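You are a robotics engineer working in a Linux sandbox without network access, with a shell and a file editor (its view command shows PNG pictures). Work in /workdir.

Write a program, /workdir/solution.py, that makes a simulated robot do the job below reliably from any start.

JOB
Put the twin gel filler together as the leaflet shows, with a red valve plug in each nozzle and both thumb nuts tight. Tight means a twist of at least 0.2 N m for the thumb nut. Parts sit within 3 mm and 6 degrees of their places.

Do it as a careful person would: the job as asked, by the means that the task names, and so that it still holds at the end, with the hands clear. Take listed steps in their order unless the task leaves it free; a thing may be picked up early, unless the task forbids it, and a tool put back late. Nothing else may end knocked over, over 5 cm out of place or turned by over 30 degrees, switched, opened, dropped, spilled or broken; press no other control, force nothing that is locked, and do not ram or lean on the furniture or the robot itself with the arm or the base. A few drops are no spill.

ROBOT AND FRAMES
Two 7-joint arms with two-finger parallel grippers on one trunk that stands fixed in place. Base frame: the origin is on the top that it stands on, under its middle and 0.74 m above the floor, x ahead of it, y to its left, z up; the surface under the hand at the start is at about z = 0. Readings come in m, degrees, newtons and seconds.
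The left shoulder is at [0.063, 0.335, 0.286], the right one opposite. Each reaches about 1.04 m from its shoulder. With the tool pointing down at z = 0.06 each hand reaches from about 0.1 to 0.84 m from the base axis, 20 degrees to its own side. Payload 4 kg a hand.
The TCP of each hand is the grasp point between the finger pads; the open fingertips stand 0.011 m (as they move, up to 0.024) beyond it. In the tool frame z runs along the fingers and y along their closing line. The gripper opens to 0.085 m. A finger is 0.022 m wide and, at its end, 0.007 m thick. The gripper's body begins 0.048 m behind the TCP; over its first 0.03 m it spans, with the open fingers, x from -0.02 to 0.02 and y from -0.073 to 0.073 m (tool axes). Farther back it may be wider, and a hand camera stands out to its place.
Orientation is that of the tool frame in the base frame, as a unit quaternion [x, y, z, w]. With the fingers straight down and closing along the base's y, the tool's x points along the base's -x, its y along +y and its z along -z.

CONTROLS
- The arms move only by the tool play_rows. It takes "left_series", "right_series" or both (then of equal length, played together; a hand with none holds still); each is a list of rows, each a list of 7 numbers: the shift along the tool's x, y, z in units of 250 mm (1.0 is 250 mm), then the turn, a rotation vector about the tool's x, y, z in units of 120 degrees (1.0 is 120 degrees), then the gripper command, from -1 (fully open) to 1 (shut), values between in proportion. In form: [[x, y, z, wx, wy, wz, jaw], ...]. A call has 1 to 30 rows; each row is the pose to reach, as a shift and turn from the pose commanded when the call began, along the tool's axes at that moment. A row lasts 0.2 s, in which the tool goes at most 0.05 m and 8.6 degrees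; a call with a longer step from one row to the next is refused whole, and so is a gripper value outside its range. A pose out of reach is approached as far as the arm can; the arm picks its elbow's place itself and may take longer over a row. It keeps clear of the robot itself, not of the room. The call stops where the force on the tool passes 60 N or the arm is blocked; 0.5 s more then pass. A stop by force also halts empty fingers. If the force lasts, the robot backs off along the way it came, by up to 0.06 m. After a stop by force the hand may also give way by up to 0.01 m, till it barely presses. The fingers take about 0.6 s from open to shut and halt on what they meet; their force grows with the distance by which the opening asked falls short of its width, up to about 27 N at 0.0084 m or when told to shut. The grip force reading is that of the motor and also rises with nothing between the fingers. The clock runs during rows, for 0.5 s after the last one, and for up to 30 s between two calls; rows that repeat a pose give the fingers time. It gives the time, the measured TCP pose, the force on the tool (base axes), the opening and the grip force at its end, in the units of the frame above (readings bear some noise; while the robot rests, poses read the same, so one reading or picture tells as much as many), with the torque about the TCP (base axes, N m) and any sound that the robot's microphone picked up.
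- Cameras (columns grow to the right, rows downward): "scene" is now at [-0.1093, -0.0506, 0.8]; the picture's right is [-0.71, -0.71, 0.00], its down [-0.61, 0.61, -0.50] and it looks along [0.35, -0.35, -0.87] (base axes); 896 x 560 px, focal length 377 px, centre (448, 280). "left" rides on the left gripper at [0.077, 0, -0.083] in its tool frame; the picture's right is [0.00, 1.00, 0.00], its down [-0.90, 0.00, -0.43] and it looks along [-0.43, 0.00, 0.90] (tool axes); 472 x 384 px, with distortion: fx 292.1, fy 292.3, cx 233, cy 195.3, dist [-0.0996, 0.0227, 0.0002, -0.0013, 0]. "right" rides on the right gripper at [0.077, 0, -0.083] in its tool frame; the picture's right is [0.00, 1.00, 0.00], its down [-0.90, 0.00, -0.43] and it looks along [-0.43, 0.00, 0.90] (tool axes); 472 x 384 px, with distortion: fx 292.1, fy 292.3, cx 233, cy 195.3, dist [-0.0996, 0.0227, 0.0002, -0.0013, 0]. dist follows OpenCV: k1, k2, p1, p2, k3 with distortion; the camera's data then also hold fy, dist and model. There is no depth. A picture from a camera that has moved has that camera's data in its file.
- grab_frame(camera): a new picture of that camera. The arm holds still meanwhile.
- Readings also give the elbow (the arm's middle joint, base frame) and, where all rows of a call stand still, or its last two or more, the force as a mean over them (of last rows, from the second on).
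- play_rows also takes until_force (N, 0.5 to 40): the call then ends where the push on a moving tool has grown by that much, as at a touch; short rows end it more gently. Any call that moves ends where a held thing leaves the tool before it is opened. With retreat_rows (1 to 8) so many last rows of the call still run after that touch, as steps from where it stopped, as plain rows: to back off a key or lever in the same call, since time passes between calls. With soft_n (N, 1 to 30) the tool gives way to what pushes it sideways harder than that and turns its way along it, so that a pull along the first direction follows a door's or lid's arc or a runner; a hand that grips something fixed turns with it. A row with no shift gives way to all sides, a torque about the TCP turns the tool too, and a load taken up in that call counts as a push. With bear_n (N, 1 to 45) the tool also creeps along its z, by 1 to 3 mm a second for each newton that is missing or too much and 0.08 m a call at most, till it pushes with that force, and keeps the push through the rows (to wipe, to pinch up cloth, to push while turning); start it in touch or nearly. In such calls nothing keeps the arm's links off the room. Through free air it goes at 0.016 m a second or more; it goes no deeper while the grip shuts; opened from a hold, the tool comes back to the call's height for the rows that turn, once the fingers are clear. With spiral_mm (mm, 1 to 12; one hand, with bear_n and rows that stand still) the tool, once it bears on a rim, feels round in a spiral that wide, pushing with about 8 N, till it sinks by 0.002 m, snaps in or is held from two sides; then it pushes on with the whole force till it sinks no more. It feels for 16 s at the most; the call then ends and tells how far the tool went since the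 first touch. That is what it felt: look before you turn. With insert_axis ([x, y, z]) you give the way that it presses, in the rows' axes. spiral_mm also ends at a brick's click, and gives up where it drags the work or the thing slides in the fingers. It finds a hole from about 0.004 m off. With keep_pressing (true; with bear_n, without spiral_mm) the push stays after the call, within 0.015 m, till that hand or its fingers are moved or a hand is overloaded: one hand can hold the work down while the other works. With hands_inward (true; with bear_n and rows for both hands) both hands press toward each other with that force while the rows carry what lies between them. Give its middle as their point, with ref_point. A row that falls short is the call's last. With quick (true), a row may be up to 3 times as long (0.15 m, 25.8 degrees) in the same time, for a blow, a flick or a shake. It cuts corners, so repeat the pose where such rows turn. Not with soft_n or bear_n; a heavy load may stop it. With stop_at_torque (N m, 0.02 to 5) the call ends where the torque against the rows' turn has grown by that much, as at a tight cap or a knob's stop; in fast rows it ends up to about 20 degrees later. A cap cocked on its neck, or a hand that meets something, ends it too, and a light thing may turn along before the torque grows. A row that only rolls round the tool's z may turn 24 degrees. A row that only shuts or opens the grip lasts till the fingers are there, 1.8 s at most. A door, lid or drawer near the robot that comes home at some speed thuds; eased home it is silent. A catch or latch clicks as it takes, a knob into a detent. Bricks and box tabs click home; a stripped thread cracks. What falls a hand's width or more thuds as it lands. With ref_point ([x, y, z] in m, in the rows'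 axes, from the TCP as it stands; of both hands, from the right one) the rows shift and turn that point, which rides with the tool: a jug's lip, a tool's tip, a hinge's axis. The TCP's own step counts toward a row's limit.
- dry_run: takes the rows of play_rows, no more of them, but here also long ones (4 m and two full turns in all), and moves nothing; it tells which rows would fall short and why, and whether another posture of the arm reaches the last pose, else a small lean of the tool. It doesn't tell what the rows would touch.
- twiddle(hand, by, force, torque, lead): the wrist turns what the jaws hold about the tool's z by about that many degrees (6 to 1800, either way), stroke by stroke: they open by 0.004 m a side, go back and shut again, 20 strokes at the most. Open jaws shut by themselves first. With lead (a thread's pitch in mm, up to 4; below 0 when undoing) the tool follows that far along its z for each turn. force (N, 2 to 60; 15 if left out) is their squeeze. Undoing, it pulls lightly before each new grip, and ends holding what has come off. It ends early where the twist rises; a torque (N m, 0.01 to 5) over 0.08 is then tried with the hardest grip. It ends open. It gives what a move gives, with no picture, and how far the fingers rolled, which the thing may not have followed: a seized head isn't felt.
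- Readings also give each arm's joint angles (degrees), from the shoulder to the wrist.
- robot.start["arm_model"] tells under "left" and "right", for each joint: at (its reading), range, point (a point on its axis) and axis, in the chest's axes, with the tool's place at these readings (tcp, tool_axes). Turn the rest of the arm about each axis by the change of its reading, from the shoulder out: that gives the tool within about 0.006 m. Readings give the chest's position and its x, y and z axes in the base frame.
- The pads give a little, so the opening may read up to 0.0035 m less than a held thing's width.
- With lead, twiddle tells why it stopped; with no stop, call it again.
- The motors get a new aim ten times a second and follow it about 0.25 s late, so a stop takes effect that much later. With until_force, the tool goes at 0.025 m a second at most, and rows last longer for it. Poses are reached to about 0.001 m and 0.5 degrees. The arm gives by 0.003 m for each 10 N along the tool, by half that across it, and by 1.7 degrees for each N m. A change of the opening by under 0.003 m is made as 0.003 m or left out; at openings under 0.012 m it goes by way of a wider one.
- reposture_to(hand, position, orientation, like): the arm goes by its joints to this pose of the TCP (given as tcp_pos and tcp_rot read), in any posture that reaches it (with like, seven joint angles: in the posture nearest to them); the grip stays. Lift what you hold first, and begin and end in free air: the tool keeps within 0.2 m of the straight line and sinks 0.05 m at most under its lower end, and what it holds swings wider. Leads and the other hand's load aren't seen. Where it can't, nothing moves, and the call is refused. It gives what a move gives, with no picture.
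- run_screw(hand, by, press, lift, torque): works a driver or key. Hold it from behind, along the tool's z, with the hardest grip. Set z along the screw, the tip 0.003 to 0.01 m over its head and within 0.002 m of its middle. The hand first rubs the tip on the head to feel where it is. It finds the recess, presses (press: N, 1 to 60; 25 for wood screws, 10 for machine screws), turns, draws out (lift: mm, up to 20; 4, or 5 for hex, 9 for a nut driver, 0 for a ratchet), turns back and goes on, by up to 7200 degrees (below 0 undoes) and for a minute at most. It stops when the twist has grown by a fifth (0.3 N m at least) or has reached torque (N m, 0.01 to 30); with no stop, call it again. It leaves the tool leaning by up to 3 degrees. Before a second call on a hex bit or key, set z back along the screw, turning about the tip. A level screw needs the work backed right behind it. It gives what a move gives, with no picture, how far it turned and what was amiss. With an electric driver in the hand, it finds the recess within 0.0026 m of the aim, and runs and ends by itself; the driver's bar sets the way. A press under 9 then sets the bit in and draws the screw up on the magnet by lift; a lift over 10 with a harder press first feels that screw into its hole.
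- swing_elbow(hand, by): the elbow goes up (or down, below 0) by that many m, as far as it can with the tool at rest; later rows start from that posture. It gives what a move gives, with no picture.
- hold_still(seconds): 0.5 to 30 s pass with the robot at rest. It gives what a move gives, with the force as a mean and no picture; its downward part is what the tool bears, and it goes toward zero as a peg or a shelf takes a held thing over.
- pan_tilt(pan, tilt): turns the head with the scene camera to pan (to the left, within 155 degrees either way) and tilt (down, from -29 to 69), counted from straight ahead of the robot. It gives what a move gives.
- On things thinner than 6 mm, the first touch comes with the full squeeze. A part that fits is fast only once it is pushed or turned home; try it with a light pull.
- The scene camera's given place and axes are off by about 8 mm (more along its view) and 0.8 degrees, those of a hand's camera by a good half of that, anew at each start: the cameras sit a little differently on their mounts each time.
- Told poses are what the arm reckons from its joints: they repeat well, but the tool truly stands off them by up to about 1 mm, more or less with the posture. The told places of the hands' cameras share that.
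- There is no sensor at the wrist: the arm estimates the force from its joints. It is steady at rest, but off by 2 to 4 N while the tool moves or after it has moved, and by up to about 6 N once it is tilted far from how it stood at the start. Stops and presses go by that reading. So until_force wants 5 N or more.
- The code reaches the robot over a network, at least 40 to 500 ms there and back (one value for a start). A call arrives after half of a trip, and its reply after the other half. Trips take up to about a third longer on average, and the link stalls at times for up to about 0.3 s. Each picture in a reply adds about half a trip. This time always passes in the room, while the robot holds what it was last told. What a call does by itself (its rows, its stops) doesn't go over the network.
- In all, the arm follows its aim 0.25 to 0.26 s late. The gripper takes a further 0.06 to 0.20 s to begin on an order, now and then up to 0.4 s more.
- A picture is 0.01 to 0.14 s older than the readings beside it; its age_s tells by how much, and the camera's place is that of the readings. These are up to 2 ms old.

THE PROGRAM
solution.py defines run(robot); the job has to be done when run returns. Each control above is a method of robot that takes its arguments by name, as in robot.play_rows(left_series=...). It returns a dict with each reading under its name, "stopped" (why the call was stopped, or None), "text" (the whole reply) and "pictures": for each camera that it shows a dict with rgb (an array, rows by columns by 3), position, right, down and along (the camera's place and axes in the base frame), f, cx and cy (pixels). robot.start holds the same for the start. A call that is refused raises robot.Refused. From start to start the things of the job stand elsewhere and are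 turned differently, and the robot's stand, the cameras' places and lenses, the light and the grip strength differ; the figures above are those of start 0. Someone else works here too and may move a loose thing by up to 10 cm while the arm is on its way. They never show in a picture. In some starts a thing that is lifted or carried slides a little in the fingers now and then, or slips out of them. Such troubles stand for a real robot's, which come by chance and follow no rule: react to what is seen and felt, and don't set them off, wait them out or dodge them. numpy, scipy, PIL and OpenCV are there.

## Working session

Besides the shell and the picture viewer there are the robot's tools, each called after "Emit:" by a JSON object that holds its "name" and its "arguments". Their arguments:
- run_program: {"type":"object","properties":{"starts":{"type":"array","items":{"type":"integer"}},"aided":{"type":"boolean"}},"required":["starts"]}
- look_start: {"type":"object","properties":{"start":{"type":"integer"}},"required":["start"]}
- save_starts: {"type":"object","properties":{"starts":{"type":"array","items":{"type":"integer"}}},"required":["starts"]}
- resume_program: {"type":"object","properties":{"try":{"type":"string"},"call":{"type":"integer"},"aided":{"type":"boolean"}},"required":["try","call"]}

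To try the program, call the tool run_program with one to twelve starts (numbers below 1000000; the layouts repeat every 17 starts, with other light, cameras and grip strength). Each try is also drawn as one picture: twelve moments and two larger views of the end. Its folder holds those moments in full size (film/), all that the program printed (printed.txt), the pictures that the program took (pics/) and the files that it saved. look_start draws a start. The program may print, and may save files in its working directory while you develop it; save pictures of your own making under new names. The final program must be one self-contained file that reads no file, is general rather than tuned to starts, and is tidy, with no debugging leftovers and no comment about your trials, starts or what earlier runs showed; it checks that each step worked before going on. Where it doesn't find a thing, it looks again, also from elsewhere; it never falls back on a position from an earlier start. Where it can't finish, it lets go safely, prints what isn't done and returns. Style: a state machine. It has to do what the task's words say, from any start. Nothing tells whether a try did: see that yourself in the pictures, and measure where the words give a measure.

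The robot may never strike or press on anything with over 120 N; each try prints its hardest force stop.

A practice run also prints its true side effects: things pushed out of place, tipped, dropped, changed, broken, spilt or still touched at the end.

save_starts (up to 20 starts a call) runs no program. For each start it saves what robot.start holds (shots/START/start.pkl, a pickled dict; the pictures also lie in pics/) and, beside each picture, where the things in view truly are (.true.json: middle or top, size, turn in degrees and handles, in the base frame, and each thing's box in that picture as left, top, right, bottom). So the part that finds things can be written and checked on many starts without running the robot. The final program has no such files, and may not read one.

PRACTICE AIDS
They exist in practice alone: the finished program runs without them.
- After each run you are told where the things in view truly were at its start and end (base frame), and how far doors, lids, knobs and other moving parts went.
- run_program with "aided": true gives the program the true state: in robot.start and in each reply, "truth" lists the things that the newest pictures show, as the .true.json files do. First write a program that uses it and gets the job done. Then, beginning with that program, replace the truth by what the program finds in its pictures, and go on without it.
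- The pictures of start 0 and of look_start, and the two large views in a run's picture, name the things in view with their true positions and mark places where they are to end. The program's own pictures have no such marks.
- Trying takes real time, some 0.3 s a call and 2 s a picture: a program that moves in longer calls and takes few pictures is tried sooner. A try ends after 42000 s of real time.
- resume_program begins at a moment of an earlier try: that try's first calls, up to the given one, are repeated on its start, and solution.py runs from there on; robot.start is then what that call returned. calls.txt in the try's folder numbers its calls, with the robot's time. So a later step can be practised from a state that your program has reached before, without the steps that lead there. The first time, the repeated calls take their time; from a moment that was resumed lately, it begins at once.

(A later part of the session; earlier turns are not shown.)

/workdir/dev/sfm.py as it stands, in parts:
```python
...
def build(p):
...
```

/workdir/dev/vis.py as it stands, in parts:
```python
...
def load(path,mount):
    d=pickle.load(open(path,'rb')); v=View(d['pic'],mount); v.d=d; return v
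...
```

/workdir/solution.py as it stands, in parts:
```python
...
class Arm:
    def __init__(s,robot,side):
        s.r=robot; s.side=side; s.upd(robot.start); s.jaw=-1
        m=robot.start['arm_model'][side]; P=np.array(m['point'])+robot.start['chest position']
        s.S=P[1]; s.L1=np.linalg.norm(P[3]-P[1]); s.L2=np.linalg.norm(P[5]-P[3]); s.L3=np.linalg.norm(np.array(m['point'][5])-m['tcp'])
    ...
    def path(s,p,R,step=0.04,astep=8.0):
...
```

```bash
mkdir -p /workdir/src && cd /workdir
cat > src/10_geometry.py <<'EOF'
import itertools
from dataclasses import dataclass

import cv2
import numpy as np
from numpy.linalg import inv, norm
from scipy.spatial.transform import Rotation

# ---------------------------------------------------------------- geometry

UP = np.array([0.0, 0.0, 1.0])


def unit(v):
    v = np.asarray(v, float)
    return v / np.maximum(norm(v, axis=-1, keepdims=True), 1e-12)


def dot(a, b):
    return (a * b).sum(-1)


def wrap(angle):
    return (angle + 180) % 360 - 180


def angle_between(a, b):
    return np.degrees(np.arccos(np.clip(dot(unit(a), unit(b)), -1, 1)))


def pose(position=(0, 0, 0), axes=np.eye(3)):
    T = np.eye(4)
    T[:3, :3], T[:3, 3] = axes, position
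    return T


def shift(x=0.0, y=0.0, z=0.0):
    return pose((x, y, z))


def turn(x=0.0, y=0.0, z=0.0):
    """The pose that turns by this rotation vector."""
    return pose(axes=cv2.Rodrigues(np.radians([float(x), float(y), float(z)]))[0])


def rotation_vector(T):
    return Rotation.from_matrix(T[..., :3, :3]).as_rotvec(degrees=True)


def apply(T, points):
    return np.asarray(points, float) @ T[:3, :3].T + T[:3, 3]


def heading(v):
    return np.degrees(np.arctan2(v[1], v[0]))


def tilt(T):
    return angle_between(T[:3, 2], UP)


def swing(a, b):
    """The rotation vector of the shortest turn from direction a to direction b."""
    return unit(np.cross(a, b)) * angle_between(a, b)


def downward(yaw, lean=0.0):
    """A tool pointing down; its camera looks toward yaw, the flatter the more it leans."""
    return turn(z=yaw) @ turn(y=180) @ turn(y=-lean)


def yaw_and_lean(T):
    """A tool's orientation as a yaw of the downward tool and a swing after it."""
    lean = swing(-UP, T[:3, 2])
    return heading((turn(*-lean) @ T)[:3, 1]) - 90, lean


def glide(start, goal, step=40.0, long_way=False):
    """Tool poses from start to goal, each within one row of the one before."""
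    (yaw0, lean0), (yaw1, lean1) = yaw_and_lean(start), yaw_and_lean(goal)
    sweep = wrap(yaw1 - yaw0)
    if long_way:
        sweep -= np.copysign(360, sweep)
    way = goal[:3, 3] - start[:3, 3]
    count = int(max(norm(way) / step, (abs(sweep) + norm(lean1 - lean0)) / 8)) + 1
    return [shift(*(start[:3, 3] + way * t)) @ turn(*(lean0 + (lean1 - lean0) * t))
            @ downward(yaw0 + sweep * t) for t in np.arange(1, count + 1) / count]


EOF
cat > src/20_shapes.py <<'EOF'
# ---------------------------------------------------------------- shapes

class Shape:
    """The edges that a thing shows and the solids that it fills, in its own frame."""

    def __init__(self):
        self.points, self.tangents = np.zeros((0, 3)), np.zeros((0, 3))
        self.flanks = []
        self.solids = np.zeros((0, 8))    # middle, half size, round?, opaque?
        self.painted = []                 # corner points of the solids in the thing's colour

    def _edge(self, points, tangents):
        self.points = np.vstack([self.points, points])
        self.tangents = np.vstack([self.tangents, np.broadcast_to(tangents, points.shape)])
        return self

    def _solid(self, middle, half, is_round, opaque):
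        self.solids = np.vstack([self.solids, [*middle, *half, is_round, opaque]])
        low = (self.solids[:, :3] - self.solids[:, 3:6]).min(0)
        high = (self.solids[:, :3] + self.solids[:, 3:6]).max(0)
        self.middle, self.radius = (low + high) / 2, norm(high - low) / 2

    def line(self, a, b):
        a, b = np.array(a, float), np.array(b, float)
        count = int(np.clip(norm(b - a) / 3, 3, 40))
        return self._edge(a + np.outer((np.arange(count) + 0.5) / count, b - a), unit(b - a))

    def ring(self, r, z, x=0, y=0):
        a = np.linspace(0, 2 * np.pi, int(np.clip(3 * r, 20, 44)), endpoint=False)
        return self._edge(np.column_stack([x + r * np.cos(a), y + r * np.sin(a), z + 0 * a]),
                          np.column_stack([-np.sin(a), np.cos(a), 0 * a]))

    def frame(self, hx, hy, z, x=0, y=0, corner=0):
        for side in (-1, 1):
            self.line((x - hx + corner, y + side * hy, z), (x + hx - corner, y + side * hy, z))
            self.line((x + side * hx, y - hy + corner, z), (x + side * hx, y + hy - corner, z))
        return self

    def rod(self, r, z0, z1, x=0, y=0, foot=None, opaque=True, painted=True):
        """A round solid along z; with foot, a cone that is that wide at z0."""
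        r0 = r if foot is None else foot
        self.flanks.append((x, y, r0, z0, r, z1))
        mean = (r + r0) / 2
        self._solid((x, y, (z0 + z1) / 2), (mean, mean, (z1 - z0) / 2), True, opaque)
        if painted:
            a = np.linspace(0, 2 * np.pi, 16, endpoint=False)
            self.painted.append(np.vstack([np.column_stack([x + k * np.cos(a), y + k * np.sin(a), z + 0 * a])
                                           for k, z in ((r0, z0), (r, z1))]))
        return self

    def block(self, hx, hy, z0, z1, x=0, y=0, painted=True):
        self._solid((x, y, (z0 + z1) / 2), (hx, hy, (z1 - z0) / 2), False, True)
        if painted:
            self.painted.append(np.array(list(itertools.product((x - hx, x + hx), (y - hy, y + hy), (z0, z1)))))
        return self

    def outline(self, eye):
        """Points on the edges and on the flanks' outlines as seen from the eye, with their tangents."""
        points, tangents = [self.points], [self.tangents]
        for x, y, r0, z0, r1, z1 in self.flanks:
            away = np.hypot(eye[0] - x, eye[1] - y)
            r = r0 + (r1 - r0) * (eye[2] - z0) / (z1 - z0)
            if abs(r) >= away:
                continue
            count = int(np.clip((z1 - z0) * away / norm(eye - (x, y, z1)) / 2, 1, 16))
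            for a in np.arctan2(eye[1] - y, eye[0] - x) + np.array([-1, 1]) * np.arccos(r / away):
                low = np.array([x + r0 * np.cos(a), y + r0 * np.sin(a), z0])
                high = np.array([x + r1 * np.cos(a), y + r1 * np.sin(a), z1])
                points.append(low + np.outer((np.arange(count) + 0.5) / count, high - low))
                tangents.append(np.tile(unit(high - low), (count, 1)))
        return np.vstack(points), np.vstack(tangents)

    def hides(self, points, eye, grow):
        """Which points lie behind one of the opaque solids, these grown by so much."""
        solids = self.solids[self.solids[:, 7] > 0]
        half = solids[:, 3:6] + grow
        start = points[:, None] - solids[:, :3]
        ray = (eye - points)[:, None] + 1e-7
        t0, t1 = (-half - start) / ray, (half - start) / ray
        enter, leave = np.minimum(t0, t1).max(2), np.maximum(t0, t1).min(2)
        a, b = dot(ray[..., :2], ray[..., :2]), dot(start[..., :2], ray[..., :2])
        root = np.sqrt(np.maximum(b * b - a * (dot(start[..., :2], start[..., :2]) - half[:, 0] ** 2), 0))
        is_round = solids[:, 6] > 0
        enter = np.where(is_round, np.maximum(enter, (-b - root) / a), enter)
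        leave = np.where(is_round, np.minimum(leave, (-b + root) / a), leave)
        return (np.maximum(enter, 0) < np.minimum(leave, 1)).any(1)

    def distance(self, points):
        """How far the points are from the nearest solid; below zero inside it."""
        offset = points[:, None] - self.solids[:, :3]
        gap = np.abs(offset) - self.solids[:, 3:6]
        is_round = self.solids[:, 6] > 0
        gap[:, is_round, 0] = norm(offset[:, is_round, :2], axis=2) - self.solids[is_round, 3]
        gap[:, is_round, 1] = -np.inf
        return (norm(np.maximum(gap, 0), axis=2) + np.minimum(gap.max(2), 0)).min(1)

    def balls(self):
        """Balls (middle, radius) that roughly fill the solids."""
        out = []
        for *middle, hx, hy, hz, is_round, _ in self.solids:
            r = min(hx, hy, hz, 10)
            steps = [np.linspace(r - h, h - r, int(np.ceil((h - r) / 7)) + 1) for h in (hx, hy, hz)]
            for x, y, z in itertools.product(*steps):
                squeeze = min(1, (hx - r) / max(np.hypot(x, y), 1e-9)) if is_round else 1
                out.append([middle[0] + x * squeeze, middle[1] + y * squeeze, middle[2] + z, r])
        return np.array(out)


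POST_X, BORE_X = 80, 32           # posts and barrels from the filler's middle
POST_TOP = 168
BOARD_HALF, BOARD_TOP = (360, 160), 8
BOARD_PLACES = {"base": (0, 45, 8), "nozzle plate": (-245, 35, 18), "clamp plate": (-245, -48, 18)}
SOCKETS = {"nozzle": ((310, 38), (310, 108)), "plug": ((205, -36), (165, -36))}
LEAFLET_HALF, LEAFLET_SLOPE = (210, 148.5), 62


def base_shape():
    shape = Shape().block(100, 55, 0, 12).frame(99.2, 54.2, 12)
    for side in (-1, 1):
        x = side * POST_X
        shape.rod(8, 12, 72, x, painted=False).ring(8, 72, x)
        shape.rod(4, 72, POST_TOP, x, painted=False).ring(3.2, POST_TOP, x)
        for hx, hy, cx, cy in ((30, 2, 0, side * 32), (2, 16, side * 65, 0)):
            shape.block(hx, hy, 12, 16, cx, cy, painted=False).frame(hx, hy, 16, cx, cy).frame(hx, hy, 12, cx, cy)
    return shape


def plate_shape(post_hole, bore_hole):
    shape = Shape().block(95, 25, 0, 8).frame(95, 25, 8).frame(95, 25, 0)
    for side in (-1, 1):
        shape.ring(post_hole, 8, side * POST_X).ring(bore_hole, 8, side * BORE_X)
    return shape


def pan_shape():
    shape = Shape().block(62, 29, 0, 2).frame(61.7, 28.7, 15.5, corner=6).frame(59.3, 26.4, 15.5, corner=6)
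    for side in (-1, 1):
        shape.block(62, 1.25, 0, 15.5, y=side * 27.75, painted=False)
        shape.block(1.25, 29, 0, 15.5, x=side * 60.75, painted=False)
    shape.painted = Shape().block(61, 28.5, 0, 15.5).painted
    return shape


def bar_shape():
    shape = Shape().block(55, 11, 0, 14).frame(55, 11, 14).frame(55, 11, 0)
    return shape.ring(3.4, 14, -BORE_X).ring(3.4, 14, BORE_X)


def board_shape():
    shape = Shape().block(*BOARD_HALF, 0, BOARD_TOP).frame(*BOARD_HALF, BOARD_TOP).frame(*BOARD_HALF, 0)
    for kind, r, bore, top in (("nozzle", 13, 8.8, 36), ("plug", 7, 4.5, 22)):
        for x, y in SOCKETS[kind]:
            shape.rod(r, BOARD_TOP, top, x, y, painted=False).ring(r, top, x, y).ring(bore, top, x, y)
    return shape


SHAPES = {
    "board": board_shape(),
    "leaflet": Shape().block(*LEAFLET_HALF, -3, 0).frame(*LEAFLET_HALF, 0)
                      .block(170, 110, -120, 0, y=-30, painted=False),
    "base": base_shape(),
    "pan": pan_shape(),
    "nozzle plate": plate_shape(5.5, 9.3),
    "nozzle": Shape().rod(8, 0, 16, foot=3, painted=False).rod(8, 16, 27, painted=False)
                     .rod(21, 27, 35).ring(21, 27).ring(21, 35)
                     .rod(16.5, 35, 40.5).ring(16.3, 40.7).ring(4.6, 40.6),
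    "plug": Shape().rod(3.75, 0, 12).ring(3.7, 0.3).rod(8, 12, 19.3).ring(8, 12).ring(7.7, 19.6),
    "barrel": Shape().rod(20, 0, 56, opaque=False).ring(20, 0).ring(20, 56).ring(17.8, 56),
    "piston": Shape().rod(16.5, 0, 16).ring(16.4, 0.4).ring(16.4, 15.7)
                     .rod(4, 16, 83, painted=False).rod(2.6, 83, 95, painted=False).ring(2.6, 95),
    "clamp plate": plate_shape(6, 6),
    "nut": Shape().rod(12.5, 0, 12).ring(12.5, 0).ring(12.3, 12).ring(4.25, 12),
    "bar": bar_shape(),
}


@dataclass(eq=False)
class Body:
    """A thing and its pose in the base frame."""
    kind: str
    T: np.ndarray
    shape: Shape = None

    def __post_init__(self):
        self.shape = self.shape or SHAPES[self.kind]

    @property
    def middle(self):
        return apply(self.T, self.shape.middle)

    def hides(self, points, eye, grow=-0.4):
        back = inv(self.T)
        return self.shape.hides(apply(back, points), apply(back, eye), grow)


def clearance(poses, balls, bodies):
    """For each pose of the balls, their least distance from the bodies."""
    poses = np.asarray(poses).reshape(-1, 4, 4)
    middles = balls[:, :3] @ poses[:, :3, :3].transpose(0, 2, 1) + poses[:, None, :3, 3]
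    radii = np.broadcast_to(balls[:, 3], middles.shape[:2])
    gaps = np.full(radii.shape, 60.0)
    for body in bodies:
        near = norm(middles - body.middle, axis=2) < body.shape.radius + radii + 30
        if near.any():
            found = body.shape.distance(apply(inv(body.T), middles[near])) - radii[near]
            gaps[near] = np.minimum(gaps[near], found)
    return gaps.min(1)


def fingertip(opening):
    """How far the fingertips stand beyond the TCP."""
    return np.sqrt(57.1 ** 2 - (opening / 2 - 5) ** 2) - 32.9


def gripper_balls(opening):
    """Balls that fill the gripper, its camera and the wrist, in the tool frame."""
    tip, half = fingertip(opening), opening / 2
    knuckle = np.array([55 + 0.13 * opening, -63 - 0.29 * opening])
    finger = [(x, half + 3.75, tip - z, 3.75) for x in (-7.25, 0, 7.25) for z in (3.75, 12, 22, 32)]
    finger += [(x, half + y, tip, 0) for x in (-11, 11) for y in (0.5, 7)]
    finger += [(x, half + 6.5, tip - z, 6) for x in (-5, 5) for z in (13, 24, 35)]
    finger += [(x, half + y, tip - 51, 9) for x in (-7, 7) for y in (10, 22)]
    for t in (0.3, 0.65, 1):
        link = (1 - t) * np.array([half + 9, tip - 48]) + t * np.array([16, -85])
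        finger += [(x, *link, 6) for x in (-13.5, 13.5)]
        finger.append((0, *((1 - t) * np.array([half + 24, tip - 48]) + t * knuckle), 10))
    body = [(0, y, -90, 16) for y in (-28, 0, 28)]
    body += [(28 * np.cos(a), 28 * np.sin(a), -111, 10) for a in np.arange(8) * np.pi / 4]
    body += [(0, 0, z, 39 if z > -200 else 47) for z in (-140, -175, -215, -260, -310)]
    body += [(-46, y, z, 8) for y in (-10, 0, 10) for z in (-91, -103, -114)]
    body += [(x, 0, z, 11) for x, z in ((68, -101), (83, -93), (87, -106), (52, -118))]
    body += [(57, y, -158, 20) for y in (-30, 0, 30)]
    return np.array(finger + [(x, -y, z, r) for x, y, z, r in finger] + body)


def finger_shape(opening):
    """The fingers as blocks in the tool frame, for what they hide from the hand's camera."""
    tip, half, shape = fingertip(opening), opening / 2, Shape()
    for side in (-1, 1):
        shape.block(11, 3.75, tip - 38, tip, y=side * (half + 3.75))
        shape.block(11, 6.5, tip - 42, tip - 7, y=side * (half + 6.5))
        shape.block(18, 17, tip - 62, tip - 38, y=side * (half + 14))
        shape.block(20, 36, -90, tip - 55, y=side * 36)
    return shape


EOF
cat > src/30_vision.py <<'EOF'
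# ---------------------------------------------------------------- pictures

class Camera:
    """What is learnt about a camera: how it truly sits on its mount, and how it shows the board's grey."""

    def __init__(self):
        self.mount = np.eye(4)
        self.grey = None


class View:
    """A picture with the camera that took it, and the fingers that stood in its way."""

    def __init__(self, picture, camera):
        self.camera = camera
        self.image = cv2.GaussianBlur(picture["rgb"].astype(np.float32), (0, 0), 0.7)
        self.size = np.array(self.image.shape[1::-1])
        self.focus = np.array([picture["f"], picture.get("fy", picture["f"])])
        self.centre = np.array([picture["cx"], picture["cy"]])
        self.lens = np.array(picture.get("dist", np.zeros(5)), float)
        axes = np.column_stack([picture["right"], picture["down"], picture["along"]])
        self.told = pose(1000 * np.asarray(picture["position"]), Rotation.from_matrix(axes).as_matrix())
        self.fingers = None
        self._hues = None

    @property
    def T(self):
        return self.told @ self.camera.mount

    @property
    def eye(self):
        return self.T[:3, 3]

    @property
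    def hues(self):
        """Logarithms of red to green, green to blue and brightness, all zero on the camera's grey."""
        if self._hues is None:
            grey = self.camera.grey
            if grey is None:
                dull = np.ptp(self.image, axis=2) < 0.25 * self.image.max(2)
                grey = np.median(self.image[dull], axis=0)
            r, g, b = np.log((cv2.GaussianBlur(self.image, (0, 0), 0.8) + 6) / (grey + 6)).transpose(2, 0, 1)
            self._hues = np.dstack([r - g, g - b, (r + g + b) / 3]).astype(np.float32)
        return self._hues

    def forget_hues(self):
        self._hues = None

    def project(self, points):
        T = self.T
        local = (points - T[:3, 3]) @ T[:3, :3]
        xy = local[..., :2] / np.maximum(local[..., 2:], 1)
        xy /= np.maximum(norm(xy, axis=-1, keepdims=True) / 1.7, 1)
        x, y, r2 = xy[..., 0], xy[..., 1], dot(xy, xy)
        k1, k2, p1, p2, k3 = self.lens
        k = 1 + r2 * (k1 + r2 * (k2 + r2 * k3))
        bent = [x * k + 2 * p1 * x * y + p2 * (r2 + 2 * x * x), y * k + p1 * (r2 + 2 * y * y) + 2 * p2 * x * y]
        return np.stack(bent, -1) * self.focus + self.centre

    def on_plane(self, pixels, height):
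        """Where the pixels' rays meet the level plane at that height."""
        K = np.array([[self.focus[0], 0, self.centre[0]], [0, self.focus[1], self.centre[1]], [0, 0, 1]])
        xy = cv2.undistortPoints(np.asarray(pixels, float).reshape(-1, 1, 2), K, self.lens)[:, 0]
        rays = np.column_stack([xy, np.ones(len(xy))]) @ self.T[:3, :3].T
        return self.eye + rays * ((height - self.eye[2]) / np.minimum(rays[:, 2], -1e-3))[:, None]

    def inside(self, pixels, border=4):
        return ((pixels > border) & (pixels < self.size - 1 - border)).all(-1)

    def sees(self, points, bodies=()):
        """Which points are in the picture and hidden neither by the fingers nor by the bodies."""
        eye = self.eye
        seen = self.inside(self.project(points))
        if not seen.any():
            return seen
        middle = points[seen].mean(0)
        reach = norm(points[seen] - middle, axis=1).max()
        sight = eye - middle
        for body in [*bodies, *([self.fingers] if self.fingers else [])]:
            offset = body.middle - middle
            if norm(offset - sight * np.clip(offset @ sight / (sight @ sight), 0, 1)) < reach + body.shape.radius:
                seen[seen] = ~body.hides(points[seen], eye, 1.5 if body is self.fingers else -0.4)
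        return seen


def sample(image, pixels):
    return cv2.remap(image, pixels.astype(np.float32), None, cv2.INTER_LINEAR, borderMode=cv2.BORDER_REPLICATE)


def visible_edges(view, body, others):
    """The body's edge points in sight, their pixels and the edges' normals in the picture."""
    points, tangents = body.shape.outline(apply(inv(body.T), view.eye))
    points, tangents = apply(body.T, points), tangents @ body.T[:3, :3].T
    seen = view.sees(points, {body, *others})
    points, tangents = points[seen], tangents[seen]
    pixels = view.project(points)
    along = unit(view.project(points + 0.1 * tangents) - pixels)
    return points, pixels, np.column_stack([-along[:, 1], along[:, 0]])


def nearest_edges(image, pixels, normals, spread):
    """Along each normal, the offset of the likeliest edge within about spread pixels, and its weight."""
    step = max(0.5, spread / 4)
    offsets = np.arange(-12, 13) * step
    across = pixels[:, None] + offsets[:, None] * normals[:, None]
    aside = normals[:, None, ::-1] * (-1, 1)
    profile = sum(sample(image, across + k * aside) for k in (-1, 0, 1)).reshape(len(pixels), len(offsets), -1) / 3
    slope = norm(profile[:, 2:] - profile[:, :-2], axis=2) / (2 * min(step, 1.5))
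    before, here, after = slope[:, :-2], slope[:, 1:-1], slope[:, 2:]
    offsets = offsets[2:-2]
    peaks = here * ((here >= before) & (here > after))
    best = np.arange(len(pixels)), (np.sqrt(peaks) * np.exp(-0.5 * (offsets / spread) ** 2)).argmax(1)
    bend = np.minimum(before[best] - 2 * here[best] + after[best], -1e-6)
    offset = offsets[best[1]] + step * np.clip(0.5 * (before[best] - after[best]) / bend, -1, 1)
    return offset, peaks[best] ** 2 / (peaks[best] ** 2 + 25)


def edge_equations(view, body, others, spread, image):
    """Per edge point: the point, its pixel's motion across the edge per mm, its offset and its weight."""
    points, pixels, normals = visible_edges(view, body, others)
    if not len(points):
        return None
    motion = np.column_stack([dot(view.project(points + 0.1 * e) - pixels, normals) * 10 for e in np.eye(3)])
    return (points, motion, *nearest_edges(image(view), pixels, normals, spread))


def twist_columns(points, motion, frame):
    """The pixels' motion for a shift (mm) and a turn (degrees) of the points in that frame."""
    axes = frame[:3, :3]
    return np.hstack([motion @ axes, np.radians(np.cross(points - frame[:3, 3], motion) @ axes)])


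def refine(slack, views, others=(), spreads=(3, 2, 1.5, 1.2), axes=np.eye(3), camera=None,
           image=lambda view: view.image):
    """Move bodies till their edges lie on those in the views.

    slack maps each body to how far it may be off, as three shifts and three turns along the given axes.
    With a camera, its place on its mount is fitted too.
    """
    bodies = list(slack)
    prior = np.concatenate([slack[body] for body in bodies] + ([(8, 8, 8, 1, 1, 1)] if camera else []))
    stiffness = 1 / np.maximum(prior, 1e-4) ** 2
    moved = np.zeros(len(prior))
    for spread in spreads:
        frames = [pose(body.middle, axes) for body in bodies]
        rows = []
        for view, (k, body) in itertools.product(views, enumerate(bodies)):
            found = edge_equations(view, body, [*bodies, *others], spread, image)
            if found:
                points, motion, offset, weight = found
                columns = np.zeros((len(points), len(prior)))
                columns[:, 6 * k:6 * k + 6] = twist_columns(points, motion, frames[k])
                if camera:
                    columns[:, -6:] = -twist_columns(points, motion, view.T)
                rows.append((columns, offset, weight))
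        if not rows:
            return
        columns, offset, weight = (np.concatenate(part) for part in zip(*rows))
        step = np.zeros(len(prior))
        for scale in np.array([1.5, 1, 0.7, 0.5, 0.4, 0.4]) * spread:
            weighted = columns.T * (weight / (1 + ((offset - columns @ step) / scale) ** 2) / spread ** 2)
            step = np.linalg.solve(weighted @ columns + np.diag(stiffness), weighted @ offset - stiffness * moved)
        moved += step
        for body, frame, twist in zip(bodies, frames, step.reshape(-1, 6)):
            body.T = frame @ shift(*twist[:3]) @ turn(*twist[3:]) @ inv(frame) @ body.T
        if camera:
            camera.mount = camera.mount @ shift(*step[-6:-3]) @ turn(*step[-3:])


def edge_match(body, views, others=()):
    """The share of the body's visible edges that the views show, 0 to 1."""
    hits = []
    for view in views:
        _, pixels, normals = visible_edges(view, body, others)
        if len(pixels):
            offset, weight = nearest_edges(view.image, pixels, normals, 1.2)
            hits.append(weight * np.exp(-0.5 * (offset / 0.8) ** 2))
    return np.concatenate(hits).mean() if hits else 0.0


EOF
cat > src/50_arm.py <<'EOF'
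# ---------------------------------------------------------------- the arm

TOLD_MOUNT = shift(77, 0, -83.5) @ turn(y=-25.5) @ turn(z=90)    # the hand's camera in the tool frame
FULLY_OPEN = 85.3


class Arm:
    """One arm: where its tool is, what it can reach, and its calls to the robot."""

    def __init__(self, robot, side):
        self.robot, self.side = robot, side
        self.camera = Camera()
        model = robot.start["arm_model"][side]
        joints = 1000 * np.array([*model["point"], model["tcp"]])
        self.shoulder = joints[1] + 1000 * np.array(robot.start["chest position"])
        self.upper_arm, self.forearm, self.hand = (norm(joints[k + 2] - joints[k]) for k in (1, 3, 5))
        self.bias = np.zeros(3)           # from the noisy TCP reading to the camera's steadier one
        self.asked = FULLY_OPEN
        self._read(robot.start)
        self.T = self.reading

    def _read(self, reply):
        axes = Rotation.from_quat(reply[f"{self.side}_tcp_rot"]).as_matrix()
        self.reading = pose(1000 * np.array(reply[f"{self.side}_tcp_pos"]) + self.bias, axes)
        self.opening = 1000 * reply[f"{self.side}_gripper_width"]
        self.joints = np.array(reply[f"{self.side}_joint angles"])
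        self.force = np.array(reply[f"{self.side}_contact_force"])
        self.torque = np.array(reply[f"{self.side}_torque"])
        self.reply = reply

    def call(self, control, **arguments):
        """Run a control that moves the arm by itself; true if nothing stopped it."""
        self._read(getattr(self.robot, control)(hand=self.side, **arguments))
        self.T = self.reading
        return not self.reply["stopped"]

    def look(self):
        view = View(self.robot.grab_frame(camera=self.side)["pictures"][self.side], self.camera)
        self.T = view.told @ inv(TOLD_MOUNT)
        view.fingers = Body("fingers", self.T, finger_shape(self.opening))
        drift = 0.25 * (self.T[:3, 3] - self.reading[:3, 3])
        self.bias = self.bias + drift
        self.reading = shift(*drift) @ self.reading
        return view

    def rows(self, poses):
        steps = inv(self.T) @ np.array(poses)
        jaw = np.clip(1 - 2 * self.asked / FULLY_OPEN, -1, 1)
        return np.column_stack([steps[:, :3, 3] / 250, rotation_vector(steps) / 120, np.full(len(steps), jaw)])

    def play(self, poses, **options):
        """Go through the poses; true if the tool came to the last one."""
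        while poses:
            rows = self.rows(poses[:30])
            too_far = np.flatnonzero(norm(rows[:, 3:6], axis=1) > 160 / 120)
            count = too_far[0] if len(too_far) else len(rows)
            self._read(self.robot.play_rows(**{f"{self.side}_series": rows[:count].tolist()}, **options))
            self.T, poses = poses[count - 1], poses[count:]
            miss = inv(self.T) @ self.reading
            if self.reply["stopped"] or norm(miss[:3, 3]) > 4 or norm(rotation_vector(miss)) > 2.5:
                self.T = self.reading
                return False
        return True

    def move(self, goal, speed=200, **options):
        """Go straight to the pose, at no more than that many mm a second."""
        return self.play(glide(self.T, goal, speed / 5), **options)

    def grip(self, opening):
        self.asked = opening
        self.play([self.T])

    def posture(self, poses):
        """With the elbow up: the bends of elbow and wrist, the wrist's roll, and the twist of the forearm and tool together."""
        poses = np.asarray(poses).reshape(-1, 4, 4)
        x, y, z, position = (poses[:, :3, k] for k in range(4))
        reach = position - self.hand * z - self.shoulder
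        span, out = norm(reach, axis=1, keepdims=True), unit(reach)
        along = (self.upper_arm ** 2 - self.forearm ** 2 + span ** 2) / (2 * span)
        upper = out * along + unit(UP - out * out[:, 2:]) * np.sqrt(np.maximum(self.upper_arm ** 2 - along ** 2, 0))
        fore, hinge = unit(reach - upper), unit(np.cross(UP, out))
        roll = np.degrees(np.arctan2(dot(fore, y), dot(fore, x)))
        straightened = y - (fore + z) * (dot(y, fore) / (1 + dot(z, fore)))[:, None]
        twist = np.degrees(np.arctan2(dot(straightened, np.cross(hinge, fore)), -dot(straightened, hinge)))
        elbow = np.where(span[:, 0] < self.upper_arm + self.forearm, angle_between(upper, fore), 0)
        return elbow, angle_between(fore, z), roll, twist

    def ease(self, poses):
        """By how many degrees the poses keep the joints from their limits; below zero out of reach."""
        elbow, wrist, roll, twist = self.posture(poses)
        plain = (wrist > 20) & (np.abs(wrap(twist - roll)) < 80)
        turning = np.where(plain, 172 - np.abs(roll), 110 - np.abs(twist))
        return np.minimum.reduce([(elbow - 10) / 2, 2 * (144 - elbow), 116 - wrist, turning / 4])


EOF
cat > build.py <<'EOF'
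import sys,glob
out=''.join(open(f).read() for f in sorted(glob.glob('/workdir/src/*.py')))
open('/workdir/dev/lib.py','w').write(out)
for h in sys.argv[1:]: out+='\n\n'+open(f'/workdir/dev/{h}.py').read()
open('/workdir/solution.py','w').write(out)
EOF
python3 build.py; cat > dev/t.py <<'EOF'
import sys,pickle,glob,json; sys.path.insert(0,'/workdir/dev')
from lib import *
class R_: pass
def fake(i):
    r=R_(); r.start=pickle.load(open(f'/workdir/shots/{i}/start.pkl','rb')); return r
def save(path,ims,cols=None):
    cols=cols or len(ims); h=max(i.shape[0] for i in ims); w=max(i.shape[1] for i in ims)
    W=np.zeros((h*((len(ims)+cols-1)//cols),w*cols,3),np.uint8)
    for k,i in enumerate(ims):
        if i.ndim==2: i=np.dstack([i]*3)
        W[(k//cols)*h:(k//cols)*h+i.shape[0],(k%cols)*w:(k%cols)*w+i.shape[1]]=np.clip(i,0,255)
    cv2.imwrite(path,W[...,::-1])
def draw(v,bodies,scale=1,others=(),box=None,col=(0,255,0)):
    im=cv2.resize(v.image.astype(np.uint8),None,fx=scale,fy=scale,interpolation=cv2.INTER_CUBIC); pts=[]
    for b in bodies:
        uv=visible_edges(v,b,[*bodies,*others])[1]; pts.append(uv)
        for p in uv: cv2.circle(im,tuple(np.round((p+0.5)*scale-0.5).astype(int)),0 if scale<3 else 1,col,-1)
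    if box:
        c=v.project(bodies[0].middle)*scale
        x0=int(np.clip(c[0]-box/2,0,max(0,im.shape[1]-box))); y0=int(np.clip(c[1]-box/2,0,max(0,im.shape[0]-box))); im=im[y0:y0+box,x0:x0+box]
    return im
EOF
python3 - <<'EOF'
exec(open('/workdir/dev/t.py').read())
print(TOLD_MOUNT.round(3))
for i in (0,10):
    r=fake(i)
    for s in ('left','right'):
        a=Arm(r,s); print(a.joints,np.round(a.posture(a.T),0).T,a.ease(a.T))
a=Arm(fake(15),'right')
for p,yaw,lean,q in (([443,-91,41],270,25,[38.5,50.6,-9.1,88.2,27.6,63.1,27.0]),([335.4,-147.5,79],260,35,[51.2,43.6,2.7,101.3,17.0,67.0,19.9]),([200,-335,30],180,25,0),([200,-335,30],200,25,0)):
    print(np.round(a.posture(shift(*p)@downward(yaw,lean))).T,q)
B=shift(530.8,-316.6,0)@turn(z=135)
for p in ((283.84,-126.69),(411.06,-147.84),(499.65,-348.55),(680.07,-514.37),(738.66,-455.69)): print(apply(inv(B),[*p,0]).round(1))
EOF
```

```text
[[  0.     -0.903  -0.431  77.   ]
 [  1.      0.      0.      0.   ]
 [  0.     -0.431   0.903 -83.5  ]
 [  0.      0.      0.      1.   ]]
[ 32.9  41.9  -6.5  47.4   4.3  90.9 142.4] [[  48.   91. -144.  144.]] [7.00223085]
[  -9.4   12.2   27.    85.1   -5.5   84.1 -143.5] [[  85.   84. -150.  150.]] [5.400899]
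[  -1.7   17.    35.1   87.8   -9.9   78.3 -142.4] [[  87.   77.  153. -153.]] [4.65963467]
[ 49.8  24.4   0.2  70.6   0.   85.  130.2] [[  71.   85.  129. -129.]] [-4.86303585]
[[ 87.  62.  33. -53.]] [38.5, 50.6, -9.1, 88.2, 27.6, 63.1, 27.0]
[[101.  68.  18. -37.]] [51.2, 43.6, 2.7, 101.3, 17.0, 67.0, 19.9]
[[140.  29.  -0.   0.]] 0
[[140.  28.   1. -10.]] 0
[308.9  40.3   0. ]
[204.  -34.7   0. ]
[-0.6 44.6  0. ]
[-245.4   34.3    0. ]
[-245.3  -48.6    0. ]
```

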